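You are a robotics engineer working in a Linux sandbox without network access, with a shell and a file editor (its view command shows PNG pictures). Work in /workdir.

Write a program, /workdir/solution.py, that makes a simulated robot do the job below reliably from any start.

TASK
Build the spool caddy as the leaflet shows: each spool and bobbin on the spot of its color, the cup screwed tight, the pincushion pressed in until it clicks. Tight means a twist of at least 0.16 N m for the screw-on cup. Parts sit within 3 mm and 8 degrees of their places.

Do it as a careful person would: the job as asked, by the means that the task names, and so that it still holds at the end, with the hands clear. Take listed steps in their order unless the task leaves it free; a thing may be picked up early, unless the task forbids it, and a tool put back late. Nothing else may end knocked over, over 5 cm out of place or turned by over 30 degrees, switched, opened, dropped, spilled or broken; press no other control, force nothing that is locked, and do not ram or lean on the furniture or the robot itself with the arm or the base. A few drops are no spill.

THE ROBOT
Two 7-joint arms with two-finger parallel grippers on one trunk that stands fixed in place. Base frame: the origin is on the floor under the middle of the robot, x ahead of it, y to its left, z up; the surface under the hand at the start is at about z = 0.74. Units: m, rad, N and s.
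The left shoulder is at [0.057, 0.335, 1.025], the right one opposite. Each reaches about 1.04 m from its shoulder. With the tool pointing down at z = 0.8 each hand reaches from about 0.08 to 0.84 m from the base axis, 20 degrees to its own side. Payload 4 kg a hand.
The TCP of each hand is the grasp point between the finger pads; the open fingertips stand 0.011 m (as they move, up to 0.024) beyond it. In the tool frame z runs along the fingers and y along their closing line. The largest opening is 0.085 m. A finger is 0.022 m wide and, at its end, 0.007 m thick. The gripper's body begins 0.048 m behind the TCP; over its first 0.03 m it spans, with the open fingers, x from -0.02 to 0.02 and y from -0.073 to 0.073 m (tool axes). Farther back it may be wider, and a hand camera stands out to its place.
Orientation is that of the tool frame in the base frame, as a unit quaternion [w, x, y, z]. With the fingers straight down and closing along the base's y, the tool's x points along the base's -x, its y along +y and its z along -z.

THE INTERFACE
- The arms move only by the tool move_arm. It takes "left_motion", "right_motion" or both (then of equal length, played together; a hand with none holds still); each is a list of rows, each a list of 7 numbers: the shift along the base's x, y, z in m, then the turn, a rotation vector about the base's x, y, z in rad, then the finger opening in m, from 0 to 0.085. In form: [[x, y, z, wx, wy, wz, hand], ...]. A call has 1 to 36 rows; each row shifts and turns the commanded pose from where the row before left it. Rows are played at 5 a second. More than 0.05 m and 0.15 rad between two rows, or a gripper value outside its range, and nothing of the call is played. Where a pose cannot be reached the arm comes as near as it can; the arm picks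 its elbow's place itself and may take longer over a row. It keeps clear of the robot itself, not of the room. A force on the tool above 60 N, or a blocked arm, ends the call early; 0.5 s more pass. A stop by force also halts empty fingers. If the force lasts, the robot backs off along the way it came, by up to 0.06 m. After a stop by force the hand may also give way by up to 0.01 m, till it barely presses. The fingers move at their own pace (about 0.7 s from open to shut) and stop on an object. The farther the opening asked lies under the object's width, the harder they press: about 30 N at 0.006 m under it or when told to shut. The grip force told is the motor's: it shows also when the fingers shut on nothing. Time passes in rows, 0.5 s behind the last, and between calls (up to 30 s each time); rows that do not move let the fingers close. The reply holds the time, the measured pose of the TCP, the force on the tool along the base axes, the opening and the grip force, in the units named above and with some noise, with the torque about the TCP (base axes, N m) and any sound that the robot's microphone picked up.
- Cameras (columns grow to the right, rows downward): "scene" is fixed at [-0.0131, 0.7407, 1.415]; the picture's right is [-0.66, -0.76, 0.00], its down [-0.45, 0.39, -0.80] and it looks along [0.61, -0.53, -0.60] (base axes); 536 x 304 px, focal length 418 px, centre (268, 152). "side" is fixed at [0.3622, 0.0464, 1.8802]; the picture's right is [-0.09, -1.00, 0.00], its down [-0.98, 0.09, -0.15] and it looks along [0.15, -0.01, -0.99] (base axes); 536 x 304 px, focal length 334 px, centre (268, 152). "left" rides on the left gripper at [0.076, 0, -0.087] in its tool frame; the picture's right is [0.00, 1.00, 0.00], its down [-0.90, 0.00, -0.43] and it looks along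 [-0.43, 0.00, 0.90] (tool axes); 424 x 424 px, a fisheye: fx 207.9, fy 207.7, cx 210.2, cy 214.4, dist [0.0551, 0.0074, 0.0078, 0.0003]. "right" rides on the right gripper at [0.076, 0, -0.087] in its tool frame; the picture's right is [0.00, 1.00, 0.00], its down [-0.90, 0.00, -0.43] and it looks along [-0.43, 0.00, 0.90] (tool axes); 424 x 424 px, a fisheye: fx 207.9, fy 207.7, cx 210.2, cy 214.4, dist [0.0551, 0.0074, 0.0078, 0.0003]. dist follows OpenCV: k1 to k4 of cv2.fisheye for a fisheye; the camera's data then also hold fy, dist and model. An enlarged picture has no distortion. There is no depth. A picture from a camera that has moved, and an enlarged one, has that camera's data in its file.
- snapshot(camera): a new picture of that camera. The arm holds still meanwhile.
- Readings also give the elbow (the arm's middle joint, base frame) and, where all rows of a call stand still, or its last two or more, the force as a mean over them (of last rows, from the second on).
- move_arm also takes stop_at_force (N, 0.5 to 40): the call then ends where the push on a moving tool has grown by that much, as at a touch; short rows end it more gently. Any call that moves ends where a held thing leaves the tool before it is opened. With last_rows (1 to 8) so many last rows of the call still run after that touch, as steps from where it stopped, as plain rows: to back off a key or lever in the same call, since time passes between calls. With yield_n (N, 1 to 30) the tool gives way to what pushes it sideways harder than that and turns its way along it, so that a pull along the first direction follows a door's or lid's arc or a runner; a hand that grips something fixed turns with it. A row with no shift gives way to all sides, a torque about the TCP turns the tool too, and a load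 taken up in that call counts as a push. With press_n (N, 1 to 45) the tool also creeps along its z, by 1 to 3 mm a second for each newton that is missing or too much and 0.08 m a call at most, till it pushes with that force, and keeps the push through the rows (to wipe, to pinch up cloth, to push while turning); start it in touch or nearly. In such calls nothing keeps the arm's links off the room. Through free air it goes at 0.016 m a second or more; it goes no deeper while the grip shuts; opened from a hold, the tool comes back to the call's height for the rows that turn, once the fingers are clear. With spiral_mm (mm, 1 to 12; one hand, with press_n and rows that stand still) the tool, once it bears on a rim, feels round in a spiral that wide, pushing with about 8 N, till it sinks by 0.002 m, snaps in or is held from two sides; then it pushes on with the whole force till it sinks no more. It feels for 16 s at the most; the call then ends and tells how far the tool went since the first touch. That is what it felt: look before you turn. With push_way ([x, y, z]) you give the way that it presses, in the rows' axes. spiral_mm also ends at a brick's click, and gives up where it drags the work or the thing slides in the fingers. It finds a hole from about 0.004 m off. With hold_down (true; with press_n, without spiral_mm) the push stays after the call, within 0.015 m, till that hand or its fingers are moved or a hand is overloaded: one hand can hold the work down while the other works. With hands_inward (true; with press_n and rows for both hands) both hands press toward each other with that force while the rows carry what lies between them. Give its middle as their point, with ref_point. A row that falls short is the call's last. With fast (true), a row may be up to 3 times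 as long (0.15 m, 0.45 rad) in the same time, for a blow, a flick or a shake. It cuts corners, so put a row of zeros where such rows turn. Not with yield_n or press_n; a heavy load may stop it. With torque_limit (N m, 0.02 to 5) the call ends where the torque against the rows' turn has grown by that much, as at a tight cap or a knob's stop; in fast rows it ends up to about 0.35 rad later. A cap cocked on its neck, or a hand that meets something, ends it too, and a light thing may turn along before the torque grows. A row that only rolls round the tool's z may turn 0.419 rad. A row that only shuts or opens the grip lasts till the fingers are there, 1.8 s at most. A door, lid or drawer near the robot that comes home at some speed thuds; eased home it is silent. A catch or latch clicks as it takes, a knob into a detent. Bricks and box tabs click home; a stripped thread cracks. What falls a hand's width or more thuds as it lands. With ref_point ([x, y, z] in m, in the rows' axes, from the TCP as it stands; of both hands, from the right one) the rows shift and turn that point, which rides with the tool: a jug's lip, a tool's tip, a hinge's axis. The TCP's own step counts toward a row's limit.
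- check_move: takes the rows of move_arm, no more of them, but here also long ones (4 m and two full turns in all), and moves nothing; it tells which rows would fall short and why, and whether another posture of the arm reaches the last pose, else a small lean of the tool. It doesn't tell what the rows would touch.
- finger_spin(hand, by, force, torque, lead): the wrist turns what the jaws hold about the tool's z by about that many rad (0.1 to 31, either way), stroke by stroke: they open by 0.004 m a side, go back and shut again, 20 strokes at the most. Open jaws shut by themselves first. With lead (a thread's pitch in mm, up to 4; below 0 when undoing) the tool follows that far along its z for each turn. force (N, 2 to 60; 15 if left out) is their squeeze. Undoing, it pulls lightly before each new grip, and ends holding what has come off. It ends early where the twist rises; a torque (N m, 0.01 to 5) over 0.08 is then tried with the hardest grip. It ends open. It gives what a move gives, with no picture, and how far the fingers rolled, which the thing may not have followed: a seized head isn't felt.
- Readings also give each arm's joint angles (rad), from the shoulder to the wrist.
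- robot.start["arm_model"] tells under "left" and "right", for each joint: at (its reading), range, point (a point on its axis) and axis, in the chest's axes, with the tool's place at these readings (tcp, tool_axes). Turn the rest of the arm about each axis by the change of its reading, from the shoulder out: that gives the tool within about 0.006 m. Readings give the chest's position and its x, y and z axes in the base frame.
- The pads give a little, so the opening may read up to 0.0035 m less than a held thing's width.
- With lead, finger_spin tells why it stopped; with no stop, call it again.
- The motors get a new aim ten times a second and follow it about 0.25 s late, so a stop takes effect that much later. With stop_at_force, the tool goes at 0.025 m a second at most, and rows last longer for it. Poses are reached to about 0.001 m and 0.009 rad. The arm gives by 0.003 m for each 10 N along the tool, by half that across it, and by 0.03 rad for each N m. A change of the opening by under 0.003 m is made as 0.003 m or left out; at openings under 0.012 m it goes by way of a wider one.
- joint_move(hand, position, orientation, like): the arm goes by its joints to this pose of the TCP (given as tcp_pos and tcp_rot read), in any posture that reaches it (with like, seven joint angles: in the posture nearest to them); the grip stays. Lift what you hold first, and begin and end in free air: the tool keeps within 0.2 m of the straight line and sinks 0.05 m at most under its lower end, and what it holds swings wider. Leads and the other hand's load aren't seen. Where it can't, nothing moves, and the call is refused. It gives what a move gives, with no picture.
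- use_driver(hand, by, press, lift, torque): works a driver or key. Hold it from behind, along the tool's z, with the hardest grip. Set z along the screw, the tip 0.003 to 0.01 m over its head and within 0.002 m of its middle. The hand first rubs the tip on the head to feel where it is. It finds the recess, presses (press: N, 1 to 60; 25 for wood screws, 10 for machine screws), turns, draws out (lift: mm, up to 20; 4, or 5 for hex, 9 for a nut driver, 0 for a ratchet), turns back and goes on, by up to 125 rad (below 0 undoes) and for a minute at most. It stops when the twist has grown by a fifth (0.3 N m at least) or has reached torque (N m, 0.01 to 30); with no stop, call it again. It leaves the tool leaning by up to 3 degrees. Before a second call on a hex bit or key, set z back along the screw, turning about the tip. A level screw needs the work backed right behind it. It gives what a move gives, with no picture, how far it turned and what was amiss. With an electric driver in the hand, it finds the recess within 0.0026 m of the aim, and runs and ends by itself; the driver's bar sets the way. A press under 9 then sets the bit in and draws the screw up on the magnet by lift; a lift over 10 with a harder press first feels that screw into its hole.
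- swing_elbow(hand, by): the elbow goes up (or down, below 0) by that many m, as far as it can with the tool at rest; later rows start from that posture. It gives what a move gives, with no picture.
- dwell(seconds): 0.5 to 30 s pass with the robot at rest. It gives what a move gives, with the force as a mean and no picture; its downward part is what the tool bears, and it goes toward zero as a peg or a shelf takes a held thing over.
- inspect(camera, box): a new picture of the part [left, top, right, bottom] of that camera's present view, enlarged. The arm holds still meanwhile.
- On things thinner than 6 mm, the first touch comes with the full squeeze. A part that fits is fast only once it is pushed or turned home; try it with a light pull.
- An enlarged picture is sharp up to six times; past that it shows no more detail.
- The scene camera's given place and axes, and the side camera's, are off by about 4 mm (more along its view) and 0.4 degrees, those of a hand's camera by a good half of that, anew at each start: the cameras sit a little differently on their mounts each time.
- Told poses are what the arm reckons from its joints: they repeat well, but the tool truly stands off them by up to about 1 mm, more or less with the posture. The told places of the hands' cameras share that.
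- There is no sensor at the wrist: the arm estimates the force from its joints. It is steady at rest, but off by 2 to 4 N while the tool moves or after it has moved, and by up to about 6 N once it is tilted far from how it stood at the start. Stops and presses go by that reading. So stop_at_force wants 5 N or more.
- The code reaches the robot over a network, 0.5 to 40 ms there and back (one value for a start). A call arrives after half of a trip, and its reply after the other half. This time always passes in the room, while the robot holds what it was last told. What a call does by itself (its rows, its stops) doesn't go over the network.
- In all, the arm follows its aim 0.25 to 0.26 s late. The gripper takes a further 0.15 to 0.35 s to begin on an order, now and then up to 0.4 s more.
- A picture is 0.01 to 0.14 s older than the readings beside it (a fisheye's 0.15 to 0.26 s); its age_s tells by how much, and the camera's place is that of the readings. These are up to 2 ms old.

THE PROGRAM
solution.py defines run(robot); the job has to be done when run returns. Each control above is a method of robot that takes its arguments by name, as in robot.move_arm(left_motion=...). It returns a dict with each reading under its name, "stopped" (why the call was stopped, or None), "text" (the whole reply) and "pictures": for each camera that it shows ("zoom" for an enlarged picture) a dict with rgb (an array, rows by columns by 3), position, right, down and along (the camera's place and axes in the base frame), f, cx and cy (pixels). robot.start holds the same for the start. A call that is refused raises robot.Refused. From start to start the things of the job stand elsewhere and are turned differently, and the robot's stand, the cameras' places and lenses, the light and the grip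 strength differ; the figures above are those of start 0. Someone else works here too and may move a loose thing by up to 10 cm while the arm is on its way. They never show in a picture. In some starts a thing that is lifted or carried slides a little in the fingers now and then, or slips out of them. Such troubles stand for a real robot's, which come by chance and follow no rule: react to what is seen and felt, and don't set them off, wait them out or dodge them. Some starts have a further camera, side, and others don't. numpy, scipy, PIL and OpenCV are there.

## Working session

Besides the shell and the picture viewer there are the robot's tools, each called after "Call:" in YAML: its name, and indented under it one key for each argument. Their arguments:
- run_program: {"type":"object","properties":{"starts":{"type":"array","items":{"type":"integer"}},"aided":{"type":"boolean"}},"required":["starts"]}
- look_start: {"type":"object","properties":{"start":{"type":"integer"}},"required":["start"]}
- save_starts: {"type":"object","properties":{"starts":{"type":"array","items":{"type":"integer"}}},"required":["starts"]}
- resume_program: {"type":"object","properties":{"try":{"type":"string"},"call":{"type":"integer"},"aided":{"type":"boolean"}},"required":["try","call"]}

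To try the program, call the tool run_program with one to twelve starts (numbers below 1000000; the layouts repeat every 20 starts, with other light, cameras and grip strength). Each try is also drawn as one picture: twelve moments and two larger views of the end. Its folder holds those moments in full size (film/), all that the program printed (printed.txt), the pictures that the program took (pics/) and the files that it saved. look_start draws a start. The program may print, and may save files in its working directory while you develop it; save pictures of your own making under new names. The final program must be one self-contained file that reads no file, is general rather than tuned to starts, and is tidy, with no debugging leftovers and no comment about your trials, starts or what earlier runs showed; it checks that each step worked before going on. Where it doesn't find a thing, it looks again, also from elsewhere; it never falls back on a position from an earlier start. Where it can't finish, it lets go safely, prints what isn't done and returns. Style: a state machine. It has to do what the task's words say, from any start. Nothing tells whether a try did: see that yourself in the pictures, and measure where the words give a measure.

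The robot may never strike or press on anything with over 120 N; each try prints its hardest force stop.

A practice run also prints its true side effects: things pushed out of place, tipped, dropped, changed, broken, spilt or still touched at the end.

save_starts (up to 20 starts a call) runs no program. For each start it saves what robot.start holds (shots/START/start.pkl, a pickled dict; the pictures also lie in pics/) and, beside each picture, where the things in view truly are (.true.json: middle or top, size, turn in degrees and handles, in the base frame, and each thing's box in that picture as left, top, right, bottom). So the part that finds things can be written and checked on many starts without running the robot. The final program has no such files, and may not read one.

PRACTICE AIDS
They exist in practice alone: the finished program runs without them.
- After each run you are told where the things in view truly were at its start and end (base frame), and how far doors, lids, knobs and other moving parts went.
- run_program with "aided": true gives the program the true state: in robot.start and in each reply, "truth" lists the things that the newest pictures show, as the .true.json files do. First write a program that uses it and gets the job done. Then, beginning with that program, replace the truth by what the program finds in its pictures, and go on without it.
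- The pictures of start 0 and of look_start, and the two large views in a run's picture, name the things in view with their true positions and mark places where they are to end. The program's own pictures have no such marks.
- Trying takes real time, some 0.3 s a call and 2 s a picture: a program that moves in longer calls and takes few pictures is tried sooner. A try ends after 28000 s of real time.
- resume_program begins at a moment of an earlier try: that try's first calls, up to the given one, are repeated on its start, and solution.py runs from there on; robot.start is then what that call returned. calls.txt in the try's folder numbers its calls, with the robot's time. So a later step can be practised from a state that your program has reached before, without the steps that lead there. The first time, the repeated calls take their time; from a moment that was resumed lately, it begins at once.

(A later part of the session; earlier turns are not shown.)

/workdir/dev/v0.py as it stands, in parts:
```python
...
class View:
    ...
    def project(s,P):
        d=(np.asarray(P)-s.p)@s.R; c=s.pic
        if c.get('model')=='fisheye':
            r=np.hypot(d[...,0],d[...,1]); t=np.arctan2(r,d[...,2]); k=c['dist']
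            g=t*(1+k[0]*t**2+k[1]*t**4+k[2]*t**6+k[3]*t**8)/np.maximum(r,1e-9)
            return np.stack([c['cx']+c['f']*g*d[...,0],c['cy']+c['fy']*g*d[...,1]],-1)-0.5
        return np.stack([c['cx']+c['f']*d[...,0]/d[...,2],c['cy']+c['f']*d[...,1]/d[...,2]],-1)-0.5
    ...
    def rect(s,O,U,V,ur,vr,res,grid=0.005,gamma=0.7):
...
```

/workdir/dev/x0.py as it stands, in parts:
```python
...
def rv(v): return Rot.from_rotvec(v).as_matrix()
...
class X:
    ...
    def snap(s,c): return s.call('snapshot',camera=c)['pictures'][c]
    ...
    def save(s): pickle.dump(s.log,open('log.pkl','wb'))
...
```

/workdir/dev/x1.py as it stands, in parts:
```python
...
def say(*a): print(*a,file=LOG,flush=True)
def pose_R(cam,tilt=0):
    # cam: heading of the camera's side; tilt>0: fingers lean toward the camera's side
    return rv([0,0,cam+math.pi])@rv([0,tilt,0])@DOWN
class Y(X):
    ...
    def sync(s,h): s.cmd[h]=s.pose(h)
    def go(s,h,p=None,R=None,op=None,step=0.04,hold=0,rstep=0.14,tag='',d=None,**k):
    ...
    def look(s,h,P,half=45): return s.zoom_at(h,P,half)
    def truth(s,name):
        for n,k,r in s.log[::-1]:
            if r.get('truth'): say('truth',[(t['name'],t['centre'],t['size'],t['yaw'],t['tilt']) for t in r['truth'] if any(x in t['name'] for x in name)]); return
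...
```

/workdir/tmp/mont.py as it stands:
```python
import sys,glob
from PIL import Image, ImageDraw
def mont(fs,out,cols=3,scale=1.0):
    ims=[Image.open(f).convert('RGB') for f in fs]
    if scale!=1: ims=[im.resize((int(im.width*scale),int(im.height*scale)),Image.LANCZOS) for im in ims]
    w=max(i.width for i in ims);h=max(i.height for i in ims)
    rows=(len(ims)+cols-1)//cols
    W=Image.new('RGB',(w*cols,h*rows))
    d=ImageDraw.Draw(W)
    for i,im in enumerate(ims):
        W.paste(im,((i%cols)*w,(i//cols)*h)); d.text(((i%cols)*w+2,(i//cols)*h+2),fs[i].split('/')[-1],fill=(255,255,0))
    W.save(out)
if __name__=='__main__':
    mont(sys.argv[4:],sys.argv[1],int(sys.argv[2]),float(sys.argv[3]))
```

View /workdir/tmp/a.png

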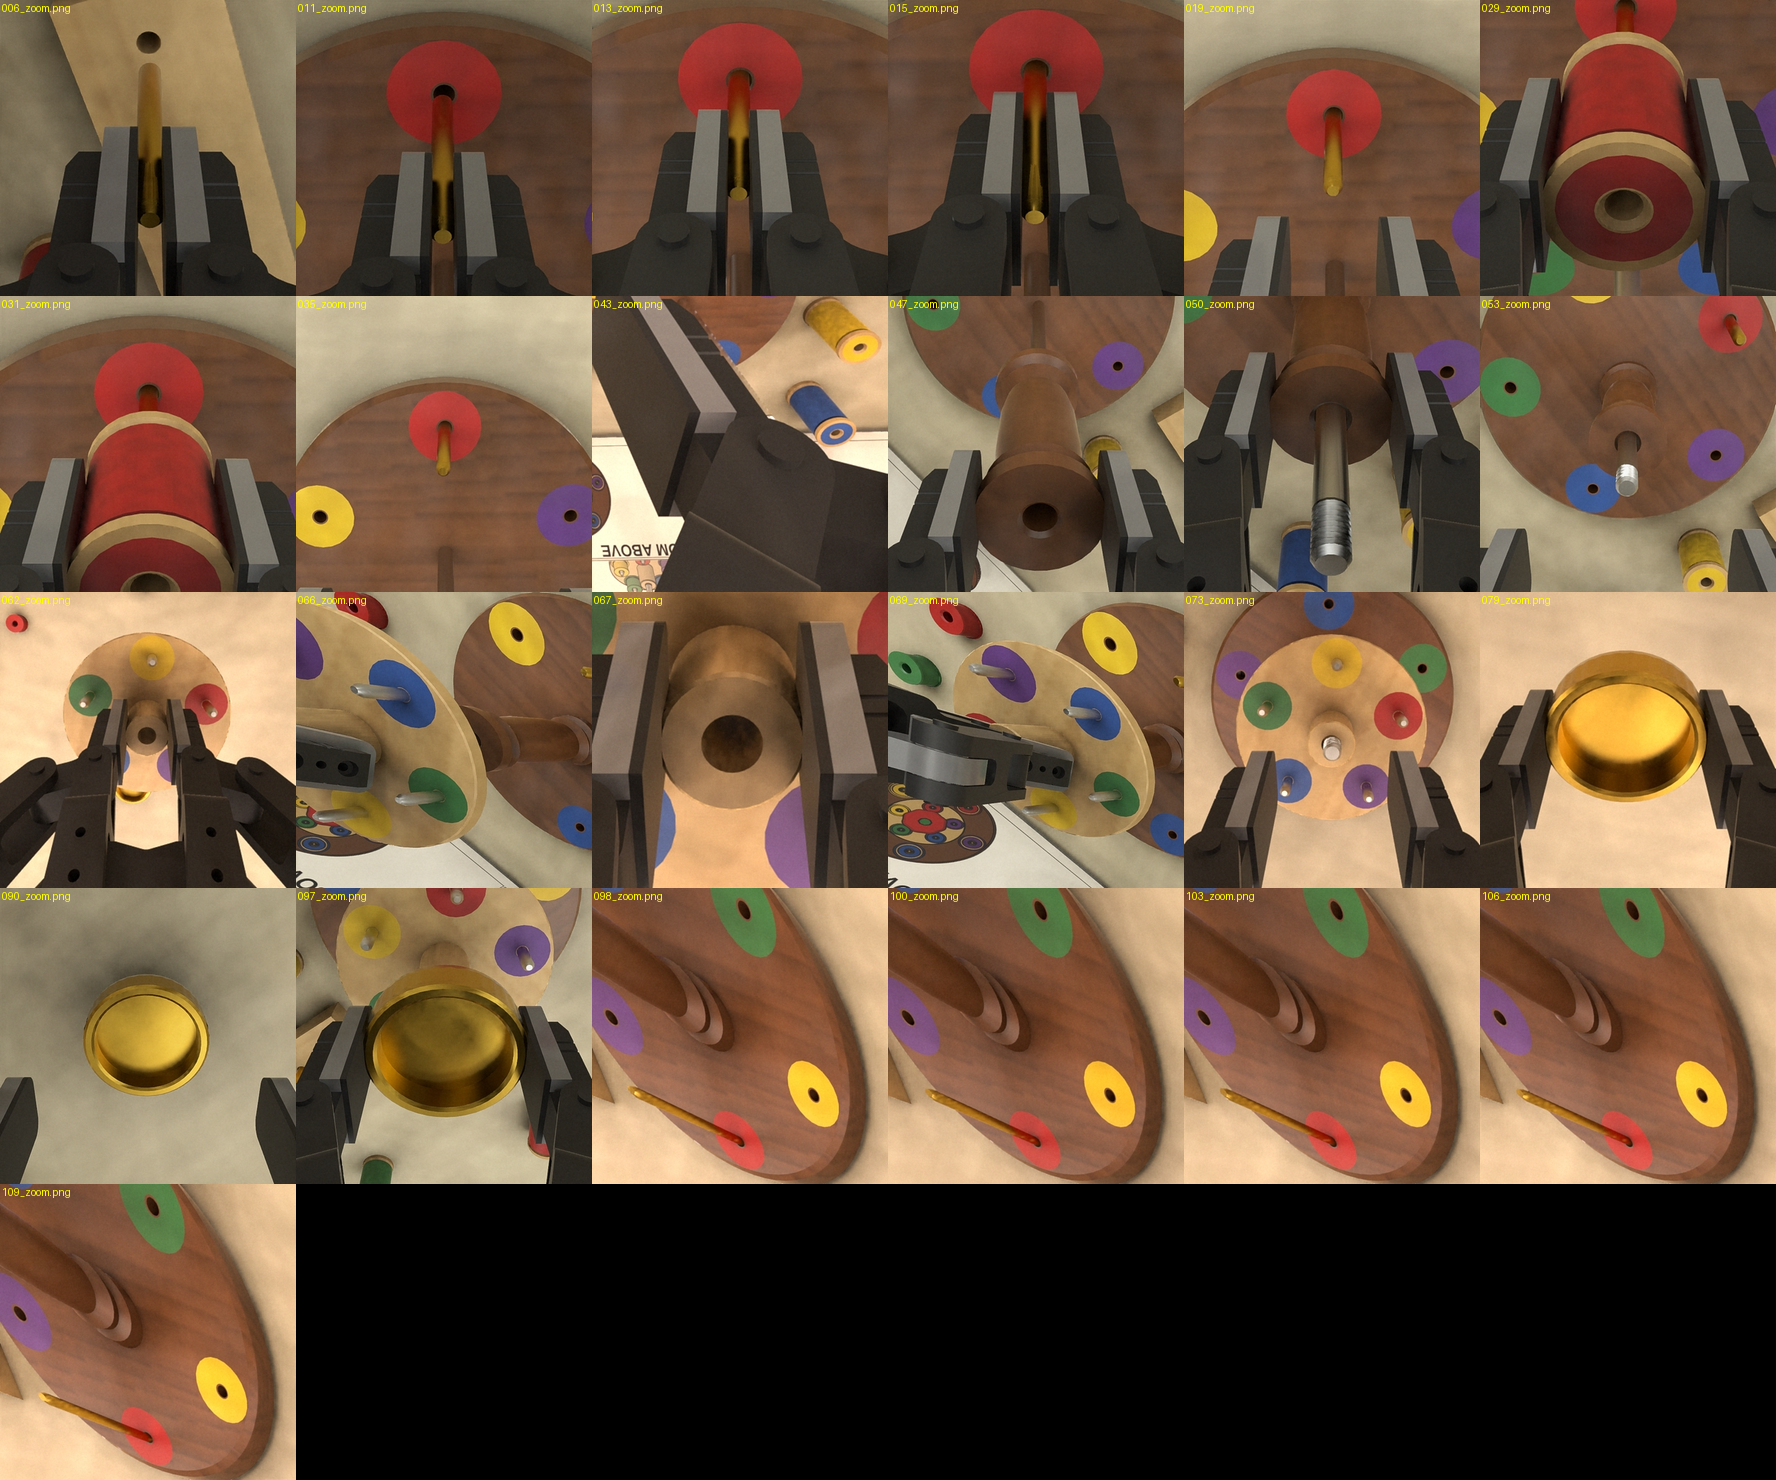

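```bash
cd /workdir; tail -12 runs/007_start0/calls.txt; python3 -c "
from PIL import Image
im=Image.open('runs/007_start0/film.png'); im.crop((0,600,1280,1000)).save('tmp/a.png')
import pickle
L=pickle.load(open('runs/007_start0/log.pkl','rb'))
for n,k,r in L:
    if n=='finger_spin': print([l for l in r['text'].split('\n') if not l.startswith(('right','chest','left_j','left_e'))])
print([r['text'] for n,k,r in L if 'press_n' in k][0][-400:])
"
```

```text
77 112.1 s move_arm
78 113.2 s move_arm
79 113.2 s inspect
80 113.3 s inspect
81 114.7 s move_arm
82 114.7 s inspect
83 179.9 s finger_spin
84 179.9 s inspect
85 242.0 s finger_spin
86 242.0 s inspect
87 312.1 s finger_spin
88 312.1 s inspect
['time: 179.9', 'left_tcp_pos: [0.6531, 0.0993, 0.9181]', 'left_tcp_rot: [0.001, 0.127, 0.992, 0.004]', 'left_contact_force: [-0.1, -0.3, -0.3]', 'left_mean force: [-0.06, -0.46, -0.37]', 'left_wrist_torque: [-0.08, -0.11, 0.23]', 'left_opening: 0.0721', 'left_grip_force: 0.0', 'fingers rolled: 15.359', 'strokes: 6']
['time: 242.0', 'left_tcp_pos: [0.6527, 0.1002, 0.9166]', 'left_tcp_rot: [0.002, 0.132, 0.991, 0.005]', 'left_contact_force: [0.5, 1.2, 0.4]', 'left_mean force: [0.75, 1.3, 0.12]', 'left_wrist_torque: [-0.04, -0.29, 0.1]', 'left_opening: 0.0731', 'left_grip_force: 0.1', 'fingers rolled: 12.566', 'strokes: 5']
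['time: 312.1', 'left_tcp_pos: [0.6533, 0.0997, 0.9151]', 'left_tcp_rot: [0.005, -0.414, 0.91, -0.003]', 'left_contact_force: [0.2, 1.9, 1.0]', 'left_mean force: [0.25, 2.04, 1.01]', 'left_wrist_torque: [-0.21, 0.03, 0.18]', 'left_opening: 0.0724', 'left_grip_force: 0.0', 'fingers rolled: 11.903', 'strokes: 6', 'stopped: the twist at the wrist rose to the torque asked for']
ht_mean force: [-0.74, 0.89, 1.09]
right_wrist_torque: [-0.11, -0.16, 0.05]
right_opening: 0.0853
right_grip_force: 0.0
right_joint angles: [0.026, 0.365, -0.654, 1.463, 0.222, 1.391, 2.45]
right_elbow: [0.206, -0.3329, 1.419]
left joints allow a turn about the tool's z of: [1.047, -6.283]
chest position: [-0.0002, 0.0, 1.0246]
chest axes: [[1.0, 0.0, 0.0003], [0.0, 1.0, 0.0], [-0.0003, 0.0, 1.0]]
```

View /workdir/tmp/a.png

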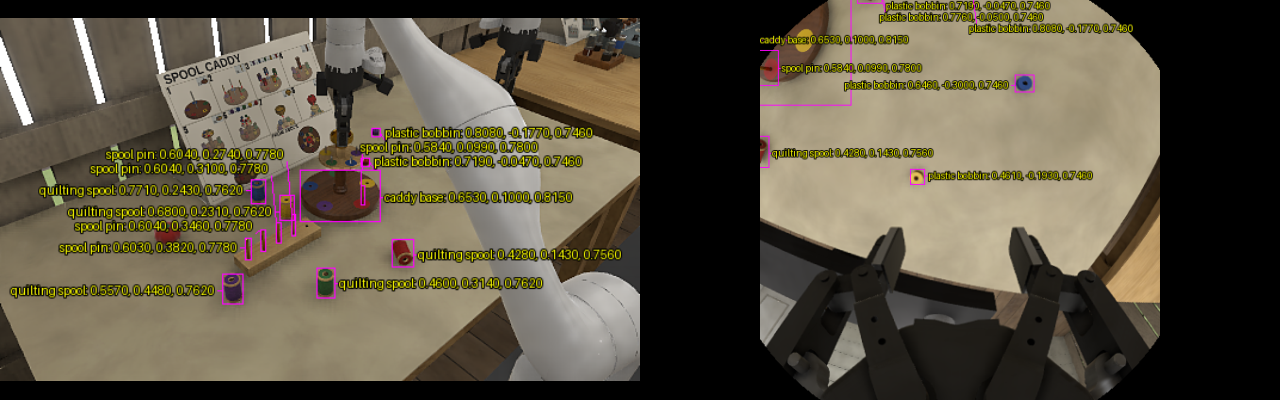

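```bash
cd /workdir; cat > dev/e5.py <<'EOF'
def run(robot):
    say(list(robot.start))
    robot.start['pictures']={c:robot.snapshot(camera=c)['pictures'][c] for c in ('left','right','scene','side')}
    x=Y(robot); L,Rr='left','right'; pi=math.pi
    B=np.array([0.6529,0.0996])
    x.go(Rr,[0.5,-0.25,0.95],pose_R(0.3));x.go(Rr,[0.55,-0.15,0.95],pose_R(-pi/2-0.3)); x.go(Rr,[0.58,-0.07,0.88],pose_R(-pi/2-0.4,-0.7),hold=2)
    x.look(Rr,[*B,0.89],35); x.truth(['cup','deck','col'])
    x.go(L,[*B,0.911],pose_R(-0.6)); x.go(L,op=0.0,hold=3,tag='shut')
    for i in range(4):
        x.go(L,R=rv([0,0,-0.1])@x.cmd[L][1],tag='twist',hold=1); say(x.last['left_tcp_rot']); 
    x.look(Rr,[*B,0.89],35); x.truth(['cup','base'])
    x.go(L,op=0.07,hold=2,tag='open'); x.sync(L); x.go(L,[*B,0.98]); x.look(Rr,[*B,0.89],35)
    x.go(L,[0.70,0.45,0.95],pose_R(0.2,0)); x.go(L,[0.72,0.48,0.86],pose_R(0.2,0),hold=2); x.snap(L); x.look(L,[0.78,0.48,0.76],70); x.truth(['cush'])
    x.go(L,[0.70,0.45,0.95],pose_R(2.0,0)); x.go(L,[0.72,0.43,0.83],pose_R(pi+0.8,-0.6),hold=2);  x.look(L,[0.78,0.48,0.76],70); x.truth(['cush'])
    x.save()
EOF
cat dev/x0.py dev/x1.py dev/e5.py > solution.py
```

```text
(no output)
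```

Call:
resume_program:
  try: "007_start0"
  call: 87
  aided: true

```text
start 0: the program ran to its end; ended at 342 s after 25 calls; force stops 0; side effects: none; picture: runs/008_start0/film.png
truly, at the start (base frame, m): caddy base middle [0.653, 0.1, 0.815], turned -90.0 degrees; spool pin middle [0.605, 0.382, 0.778], turned -90.0 degrees; quilting spool middle [0.669, 0.328, 0.762], turned 28.0 degrees; plastic bobbin middle [0.719, -0.047, 0.746], turned 178.0 degrees; spool pin middle [0.605, 0.346, 0.778], turned -90.0 degrees; quilting spool middle [0.68, 0.231, 0.762], turned 114.0 degrees; plastic bobbin middle [0.461, -0.193, 0.746], turned -154.0 degrees; spool pin middle [0.605, 0.31, 0.778], turned -90.0 degrees; quilting spool middle [0.46, 0.314, 0.762], turned -101.0 degrees; plastic bobbin middle [0.776, -0.05, 0.746], turned -43.0 degrees; spool pin middle [0.605, 0.274, 0.778], turned -90.0 degrees; quilting spool middle [0.771, 0.243, 0.762], turned -37.0 degrees; plastic bobbin middle [0.646, -0.3, 0.746], turned 106.0 degrees; spool pin middle [0.605, 0.238, 0.778], turned -90.0 degrees; quilting spool middle [0.557, 0.448, 0.762], turned -149.0 degrees; plastic bobbin middle [0.808, -0.177, 0.746], turned 178.0 degrees
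truly, at the end (base frame, m): caddy base middle [0.653, 0.101, 0.815], turned -94.0 degrees; spool pin middle [0.603, 0.382, 0.778], turned -90.0 degrees; quilting spool middle [0.428, 0.143, 0.756], turned -122.0 degrees; plastic bobbin middle [0.719, -0.047, 0.746], turned 178.0 degrees; spool pin middle [0.604, 0.346, 0.778], turned -89.0 degrees; quilting spool middle [0.68, 0.231, 0.762], turned 114.0 degrees; plastic bobbin middle [0.461, -0.193, 0.746], turned -154.0 degrees; spool pin middle [0.604, 0.31, 0.778], turned -89.0 degrees; quilting spool middle [0.46, 0.314, 0.762], turned -101.0 degrees; plastic bobbin middle [0.776, -0.05, 0.746], turned -43.0 degrees; spool pin middle [0.604, 0.274, 0.778], turned -89.0 degrees; quilting spool middle [0.771, 0.243, 0.762], turned -37.0 degrees; plastic bobbin middle [0.646, -0.3, 0.746], turned 106.0 degrees; spool pin middle [0.584, 0.106, 0.78], turned -169.0 degrees; quilting spool middle [0.557, 0.448, 0.762], turned -149.0 degrees; plastic bobbin middle [0.808, -0.177, 0.746], turned 178.0 degrees
```

```bash
cd /workdir; grep -vE '^ (left|right)' runs/008_start0/log.txt | cut -c1-200;  python3 tmp/mont.py tmp/a.png 3 1 $(ls runs/008_start0/pics/*.png | tail -6)
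```

```text
['stopped', 'text', 'time', 'left_tcp_pos', 'left_tcp_rot', 'left_contact_force', 'left_mean force', 'left_wrist_torque', 'left_opening', 'left_grip_force', 'left_joint angles', 'left_elbow', 'right_t
truth []
shut left t=324.7 p [0.6533, 0.0992, 0.9114] F [1.2, 0.1, 0.5] T [-0.09, -0.02, 0.29] op 0.049 g 29.4 q [0.349, 0.902, -0.056, 0.878, 0.045, 1.363, 0.213]  {"left joints allow a turn about the tool's 
twist left t=325.6 p [0.6534, 0.0993, 0.9114] F [1.3, 0.7, 1.7] T [-0.2, 0.26, 0.71] op 0.049 g 29.3 q [0.342, 0.902, -0.072, 0.88, 0.058, 1.363, 0.286]  {"left joints allow a turn about the tool's z 
[0.0, 0.942, -0.336, -0.001]
twist left t=326.5 p [0.6533, 0.0995, 0.9112] F [2.2, -0.3, 1.7] T [-0.02, -0.17, 0.72] op 0.049 g 29.5 q [0.332, 0.899, -0.094, 0.89, 0.073, 1.351, 0.38]  {"left joints allow a turn about the tool's 
[0.001, 0.924, -0.383, 0.002]
twist left t=327.4 p [0.6531, 0.1002, 0.911] F [0.5, 1.5, 0.6] T [-0.25, 0.04, 0.72] op 0.0483 g 29.3 q [0.323, 0.901, -0.117, 0.888, 0.093, 1.354, 0.476]  {"left joints allow a turn about the tool's 
[0.0, 0.902, -0.431, 0.001]
twist left t=328.4 p [0.6531, 0.1001, 0.911] F [-1.2, 1.6, -0.4] T [-0.25, -0.31, 0.94] op 0.0483 g 29.1 q [0.316, 0.902, -0.134, 0.888, 0.108, 1.354, 0.559]  {"left joints allow a turn about the tool
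[0.0, 0.882, -0.472, 0.001]
truth [('caddy base', [0.653, 0.101, 0.815], [0.18, 0.18, 0.149], -94.0, 0)]
open left t=329.9 p [0.6531, 0.0998, 0.9111] F [-0.4, 1.9, -0.6] T [-0.23, -0.19, 0.12] op 0.0707 g 0.1 q [0.316, 0.902, -0.138, 0.888, 0.112, 1.354, 0.574]  {"left joints allow a turn about the tool'
truth []
truth []
```

View /workdir/tmp/a.png

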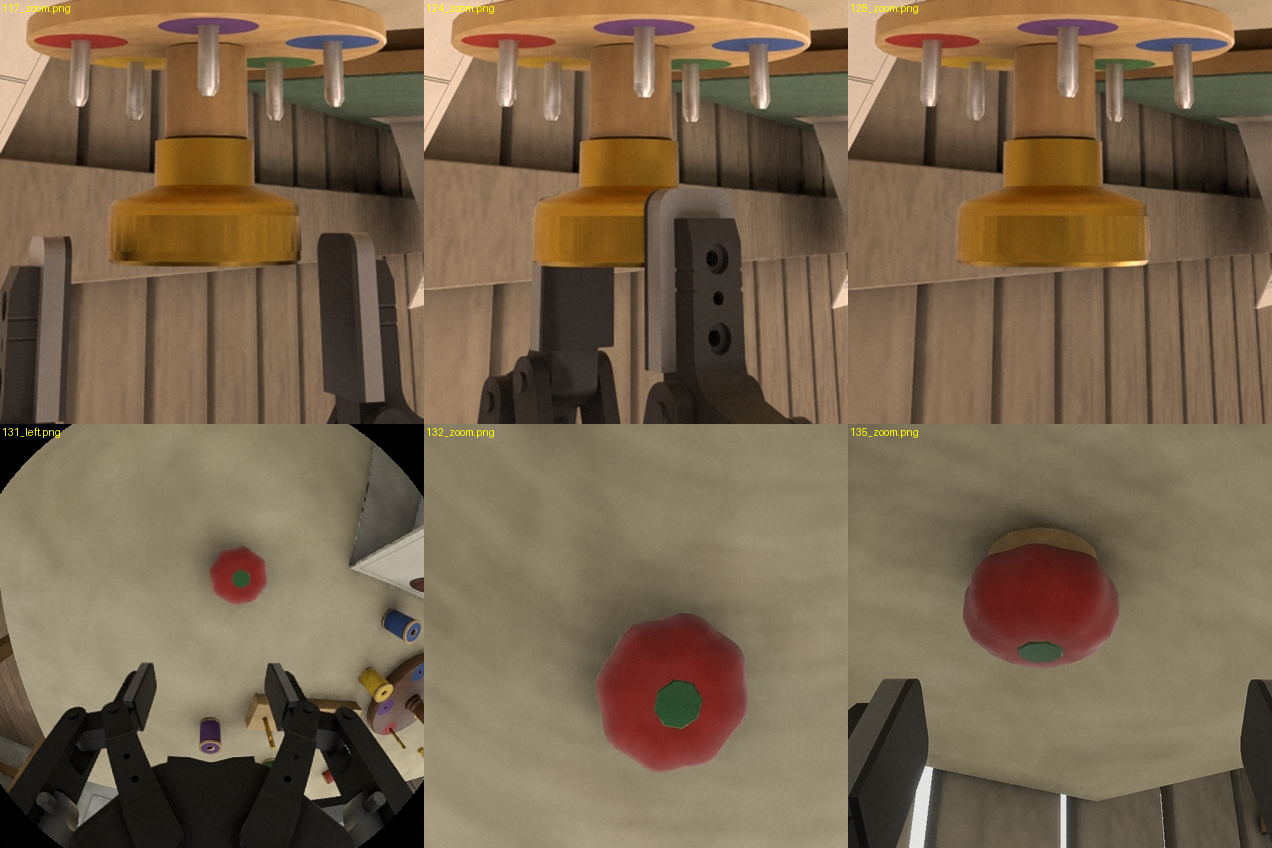

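```bash
cd /workdir; cat > tmp/a.py <<'EOF'
import pickle,sys,numpy as np,cv2
sys.path.insert(0,'dev')
from v0 import *
L=pickle.load(open('runs/008_start0/log.pkl','rb')); M=pickle.load(open('tmp/M.pkl','rb'))
V=[View(r['pictures']['zoom'],M[k['camera']]) for n,k,r in L if n=='inspect']
def hit(v,u,w,z):
    c=v.pic; d=v.R@[(u-c['cx'])/c['f'],(w-c['cy'])/c['f'],1]; return v.p+d*(z-v.p[2])/d[2]
def tri(vs,uvs):
    A=np.zeros((3,3));b=np.zeros(3)
    for v,(u,w) in zip(vs,uvs):
        d=hit(v,u,w,0)-v.p; d/=np.linalg.norm(d); Q=np.eye(3)-np.outer(d,d); A+=Q;b+=Q@v.p
    return np.linalg.solve(A,b)
P=tri(V[3:5],[(678-424,704-424),(1040-848,651-424)]);print(P,V[4].p,V[0].p)
def side(v,P,h,z0):
    d=v.p-P; d[2]=0; d/=np.linalg.norm(d)
    return v.rect(P,np.cross(d,[0,0,1]),[0,0,-1],(-h,h),(z0,z0+2*h+.001),h/260-1e-9,0.005)[:520,:520]
out=[V[3].rect(P,[1,0,0],[0,1,0],(-.04,.04),(-.04,.04),.04/260-1e-9)[:520,:520],side(V[4],P,0.04,-0.01),side(V[0],np.array([0.6529,0.0996,0.877]),0.04,-0.04)]
cv2.imwrite('tmp/a.png',np.hstack(out)[...,::-1])
EOF
python3 tmp/a.py; tail -3 runs/008_start0/calls.txt
```

```text
[0.77293679 0.4632584  0.77737821] [0.63925897 0.3507238  0.8629457 ] [ 0.53415686 -0.17746552  0.89753679]
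110 337.9 s move_arm
111 342.1 s move_arm
112 342.2 s inspect
```

View /workdir/tmp/a.png

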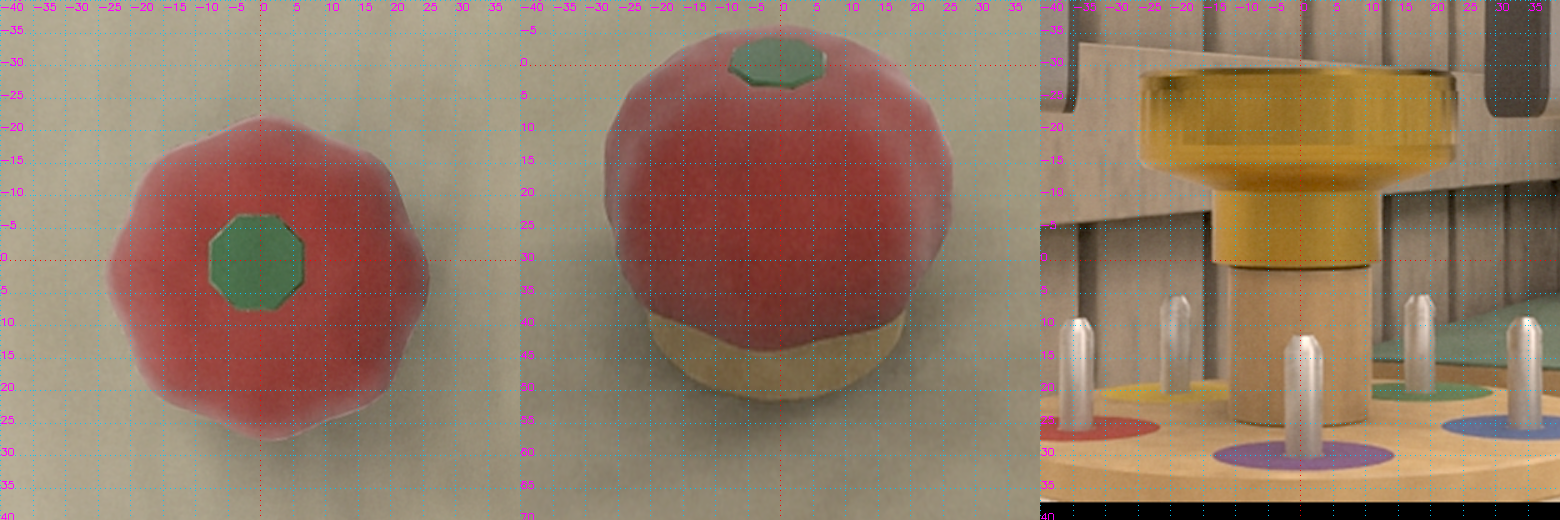

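```bash
cd /workdir; cat > dev/e6.py <<'EOF'
def run(robot):
    robot.start['pictures']={c:robot.snapshot(camera=c)['pictures'][c] for c in ('left','right')}
    x=Y(robot); L,Rr='left','right'; pi=math.pi
    B=np.array([0.6531,0.1003]); C=np.array([0.7729,0.4633])
    x.go(L,[0.72,0.45,0.9],pose_R(2.0,0)); x.go(L,[*C,0.86],pose_R(0.2,0.15),op=0.08); x.go(L,[*C,0.771],step=0.02); x.go(L,op=0,hold=3,tag='shut')
    x.go(L,[0.70,0.4,0.97]); x.look(L,[0.70,0.4,0.96],70); x.go(L,[*B,0.97],pose_R(-0.5,0.15)); x.go(L,[*B,0.942],hold=2); x.look(Rr,[*B,0.91],35)
    x.go(L,[*B,0.92],step=0.003,stop_at_force=8,tag='insert'); x.look(Rr,[*B,0.91],35)
    x.go(L,op=0.08,hold=2);x.look(Rr,[*B,0.91],35); x.go(L,[*B,0.99]); x.go(L,[*B,0.975],pose_R(-0.5,0),op=0.0,hold=3)
    x.go(L,[*B,0.95],step=0.003,stop_at_force=8,tag='touch'); x.look(Rr,[*B,0.91],35)
    for i in range(12):
        r=x.go(L,d=[0,0,-0.0015],tag='push',hold=1)
        if r['left_contact_force'][2]>45 or r['stopped']: break
    x.look(Rr,[*B,0.91],35)
    x.go(L,[*B,1.0]); x.look(Rr,[*B,0.91],35); x.look(L,[*B,0.91],50)
    x.save()
EOF
cat dev/x0.py dev/x1.py dev/e6.py > solution.py
```

```text
(no output)
```

Call:
resume_program:
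  try: "008_start0"
  call: 111
  aided: true

```text
start 0: the program ran to its end; ended at 380 s after 35 calls; force stops 0; side effects: none; picture: runs/009_start0/film.png
truly, at the start (base frame, m): caddy base middle [0.653, 0.1, 0.815], turned -90.0 degrees; spool pin middle [0.605, 0.382, 0.778], turned -90.0 degrees; quilting spool middle [0.669, 0.328, 0.762], turned 28.0 degrees; plastic bobbin middle [0.719, -0.047, 0.746], turned 178.0 degrees; spool pin middle [0.605, 0.346, 0.778], turned -90.0 degrees; quilting spool middle [0.68, 0.231, 0.762], turned 114.0 degrees; plastic bobbin middle [0.461, -0.193, 0.746], turned -154.0 degrees; spool pin middle [0.605, 0.31, 0.778], turned -90.0 degrees; quilting spool middle [0.46, 0.314, 0.762], turned -101.0 degrees; plastic bobbin middle [0.776, -0.05, 0.746], turned -43.0 degrees; spool pin middle [0.605, 0.274, 0.778], turned -90.0 degrees; quilting spool middle [0.771, 0.243, 0.762], turned -37.0 degrees; plastic bobbin middle [0.646, -0.3, 0.746], turned 106.0 degrees; spool pin middle [0.605, 0.238, 0.778], turned -90.0 degrees; quilting spool middle [0.557, 0.448, 0.762], turned -149.0 degrees; plastic bobbin middle [0.808, -0.177, 0.746], turned 178.0 degrees
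truly, at the end (base frame, m): caddy base middle [0.653, 0.101, 0.815], turned -94.0 degrees; spool pin middle [0.603, 0.382, 0.778], turned -90.0 degrees; quilting spool middle [0.428, 0.143, 0.756], turned -122.0 degrees; plastic bobbin middle [0.719, -0.047, 0.746], turned 178.0 degrees; spool pin middle [0.604, 0.346, 0.778], turned -89.0 degrees; quilting spool middle [0.68, 0.231, 0.762], turned 114.0 degrees; plastic bobbin middle [0.461, -0.193, 0.746], turned -154.0 degrees; spool pin middle [0.604, 0.31, 0.778], turned -89.0 degrees; quilting spool middle [0.46, 0.314, 0.762], turned -101.0 degrees; plastic bobbin middle [0.776, -0.05, 0.746], turned -43.0 degrees; spool pin middle [0.604, 0.274, 0.778], turned -89.0 degrees; quilting spool middle [0.771, 0.243, 0.762], turned -37.0 degrees; plastic bobbin middle [0.646, -0.3, 0.746], turned 106.0 degrees; spool pin middle [0.584, 0.106, 0.78], turned -169.0 degrees; quilting spool middle [0.557, 0.448, 0.762], turned -149.0 degrees; plastic bobbin middle [0.808, -0.177, 0.746], turned 178.0 degrees
```

```bash
cd /workdir; grep -vE '^ (left|right)' runs/009_start0/log.txt | sed -E 's/q \[[^]]*\]//; s/\{"left joints allow[^]]*\]//' | cut -c1-260;  python3 tmp/mont.py tmp/a.png 4 0.8 $(ls runs/009_start0/pics/*zoom.png | tail -8)
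```

```text
shut left t=352.4 p [0.773, 0.4627, 0.7696] F [-0.5, 0.6, 0.0] T [-0.01, -0.35, 0.2] op 0.0513 g 29.8   }
insert left t=361.3 p [0.6533, 0.0999, 0.9282] F [-1.2, 1.5, 0.3] T [-0.17, -0.12, 0.16] op 0.0513 g 30.0  stopped in row 8 (left hand): the force on the tool changed by as much as was asked; the commanded pose now lies on the row's line, as far along as the t
touch left t=367.8 p [0.6526, 0.1, 0.96] F [-0.6, 1.9, 2.0] T [-0.24, -0.15, 0.32] op 0.0 g 24.3  stopped in row 9 (left hand): the force on the tool changed by as much as was asked; the commanded pose now lies on the row's line, as far along as the tool got ,
push left t=368.8 p [0.6528, 0.1001, 0.9599] F [0.0, 1.4, 4.6] T [-0.17, -0.07, 0.07] op 0.0 g 24.0   }
push left t=369.7 p [0.6526, 0.1004, 0.9599] F [0.6, 1.0, 5.8] T [-0.12, -0.15, 0.0] op 0.0 g 24.0   }
push left t=370.6 p [0.6528, 0.1002, 0.9598] F [0.0, 2.1, 8.5] T [-0.08, -0.14, 0.01] op 0.0 g 24.3   }
push left t=371.5 p [0.6527, 0.1003, 0.9598] F [0.3, 1.0, 9.7] T [-0.05, -0.15, 0.01] op 0.0 g 24.5   }
push left t=372.5 p [0.6528, 0.1001, 0.9598] F [-0.1, 2.1, 10.9] T [-0.02, -0.14, 0.0] op 0.0 g 24.2   }
push left t=373.4 p [0.6527, 0.1004, 0.9597] F [0.0, 1.1, 13.7] T [-0.12, -0.18, 0.01] op 0.0 g 23.7   }
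push left t=374.3 p [0.6529, 0.1001, 0.9596] F [-0.7, 2.3, 14.7] T [-0.05, -0.23, 0.06] op 0.0 g 24.1   }
push left t=375.2 p [0.653, 0.1001, 0.9593] F [0.6, 1.3, 16.8] T [-0.17, -0.28, -0.08] op 0.0 g 24.2   }
push left t=376.2 p [0.6524, 0.1003, 0.9585] F [-2.0, 2.3, 17.1] T [-0.2, -0.11, 0.2] op 0.0 g 23.9   , 'heard': 'snap'}
push left t=377.1 p [0.6525, 0.1003, 0.9585] F [-3.6, 2.5, 19.8] T [-0.19, -0.08, 0.21] op 0.0 g 23.8   }
push left t=378.0 p [0.6525, 0.1003, 0.9585] F [-4.1, 2.6, 21.0] T [-0.19, -0.08, 0.21] op 0.0 g 23.9   }
push left t=378.9 p [0.6524, 0.1003, 0.9585] F [-4.9, 2.8, 23.7] T [-0.17, -0.07, 0.21] op 0.0 g 24.0   }
```

View /workdir/tmp/a.png

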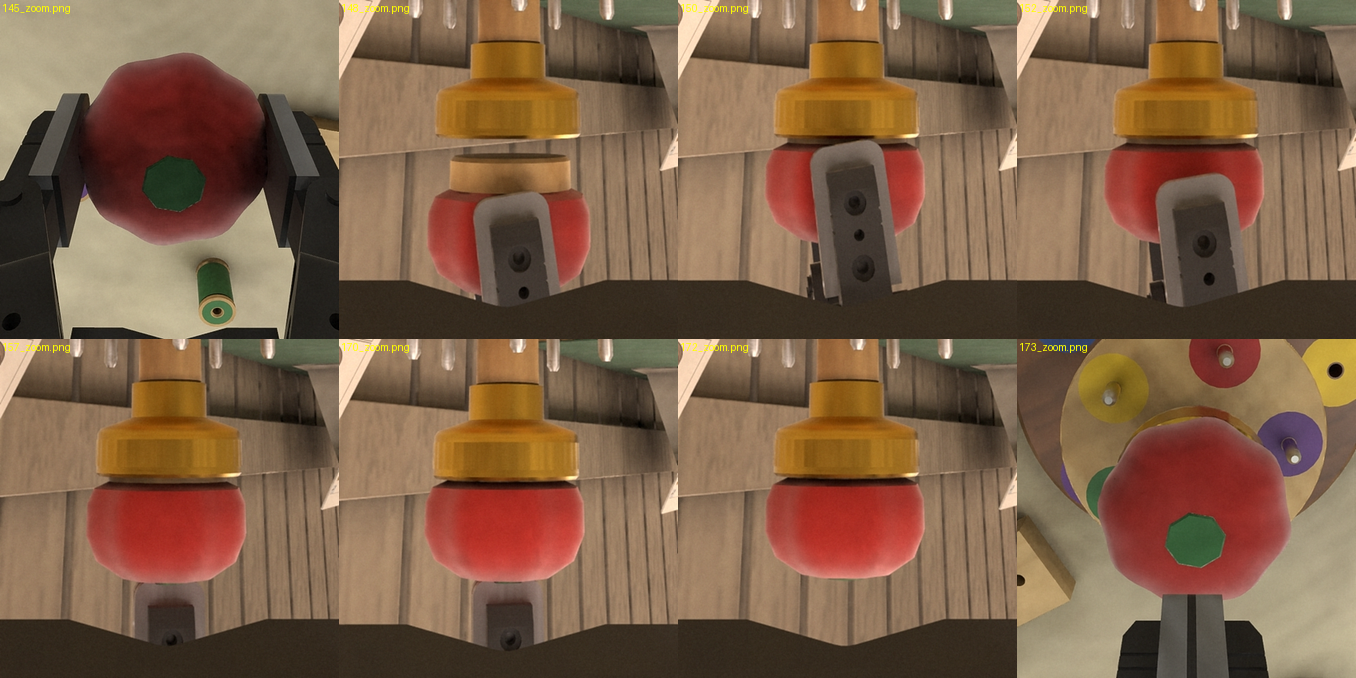

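```bash
cd /workdir; ls dev runs; cat > tmp/a.py <<'EOF'
import pickle,sys,numpy as np,cv2
sys.path.insert(0,'dev')
from v0 import *
L=pickle.load(open('runs/006_start0/log.pkl','rb')); M=pickle.load(open('tmp/M.pkl','rb'))
def views(t): return [View(r['pictures']['zoom'],M[k['camera']]) for n,k,r in L if n=='inspect' and k.get('tag')==t]
v=views('leaflet')[0]
k=1/0.85
uv=np.array([(1494-1440,829-720),(1686-1440,827-720),(1679-1440,960-720),(1496-1440,961-720)])*k-0.5
def corners(p):
    x,y,a,W,H,l=p; u=np.array([-np.sin(a),np.cos(a),0]); b=np.array([np.cos(a),np.sin(a),0]); up=b*np.sin(l)+np.array([0,0,np.cos(l)]); c=np.array([x,y,0.741])
    return np.array([c-u*W/2,c+u*W/2,c+u*W/2+up*H,c-u*W/2+up*H])
s=least_squares(lambda p:(v.project(corners(p))-uv).ravel(),[0.82,0.13,0,0.42,0.3,0.5]); print(np.round(s.x,4),np.round(s.fun,1))
print(corners(s.x))
vs=views('pin'); vb=views('base')
out=[]
for z in (0.76,0.764):
    out.append(vs[1].rect([0.6053,0.31,z],[1,0,0],[0,1,0],(-.05,.05),(-.06,.06),0.0003,0.005)[:400,:330])
out.append(vs[0].rect([0.6053,0.31,0.74],[0,1,0],[0,0,-1],(-.05,.05),(-.08,.04),0.0003,0.005)[:400,:330])
cv2.imwrite('tmp/a.png',np.hstack(out)[...,::-1])
L=pickle.load(open('runs/004_start0/log.pkl','rb'))
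f=[r['pictures']['left'] for n,k,r in L if n=='snapshot' and k['camera']=='left'][-1]
im=View(f,M['left']).rect([0.6053,0.31,0.76],[0,1,0],[1,0,0],(-.15,.15),(-.06,.06),0.0003,0.01)[:400,:990]
cv2.imwrite('tmp/a.png',np.vstack([np.hstack(out),im])[...,::-1])
EOF
python3 tmp/a.py
```

```text
dev:
e1.py
e2.py
e3.py
e4.py
e5.py
e6.py
k0.py
v0.py
x0.py
x1.py

runs:
002_start0
003_start0
004_start0
005_start0
006_start0
007_start0
008_start0
009_start0
[0.8188 0.1344 0.0229 0.4233 0.3016 0.5167] [ 0.2  0.2  0.  -0.2 -0.   0.4 -0.2 -0.4]
[[ 0.82360742 -0.07713697  0.741     ]
 [ 0.81392514  0.34600449  0.741     ]
 [ 0.96287427  0.34941272  1.00322113]
 [ 0.97255655 -0.07372873  1.00322113]]
```

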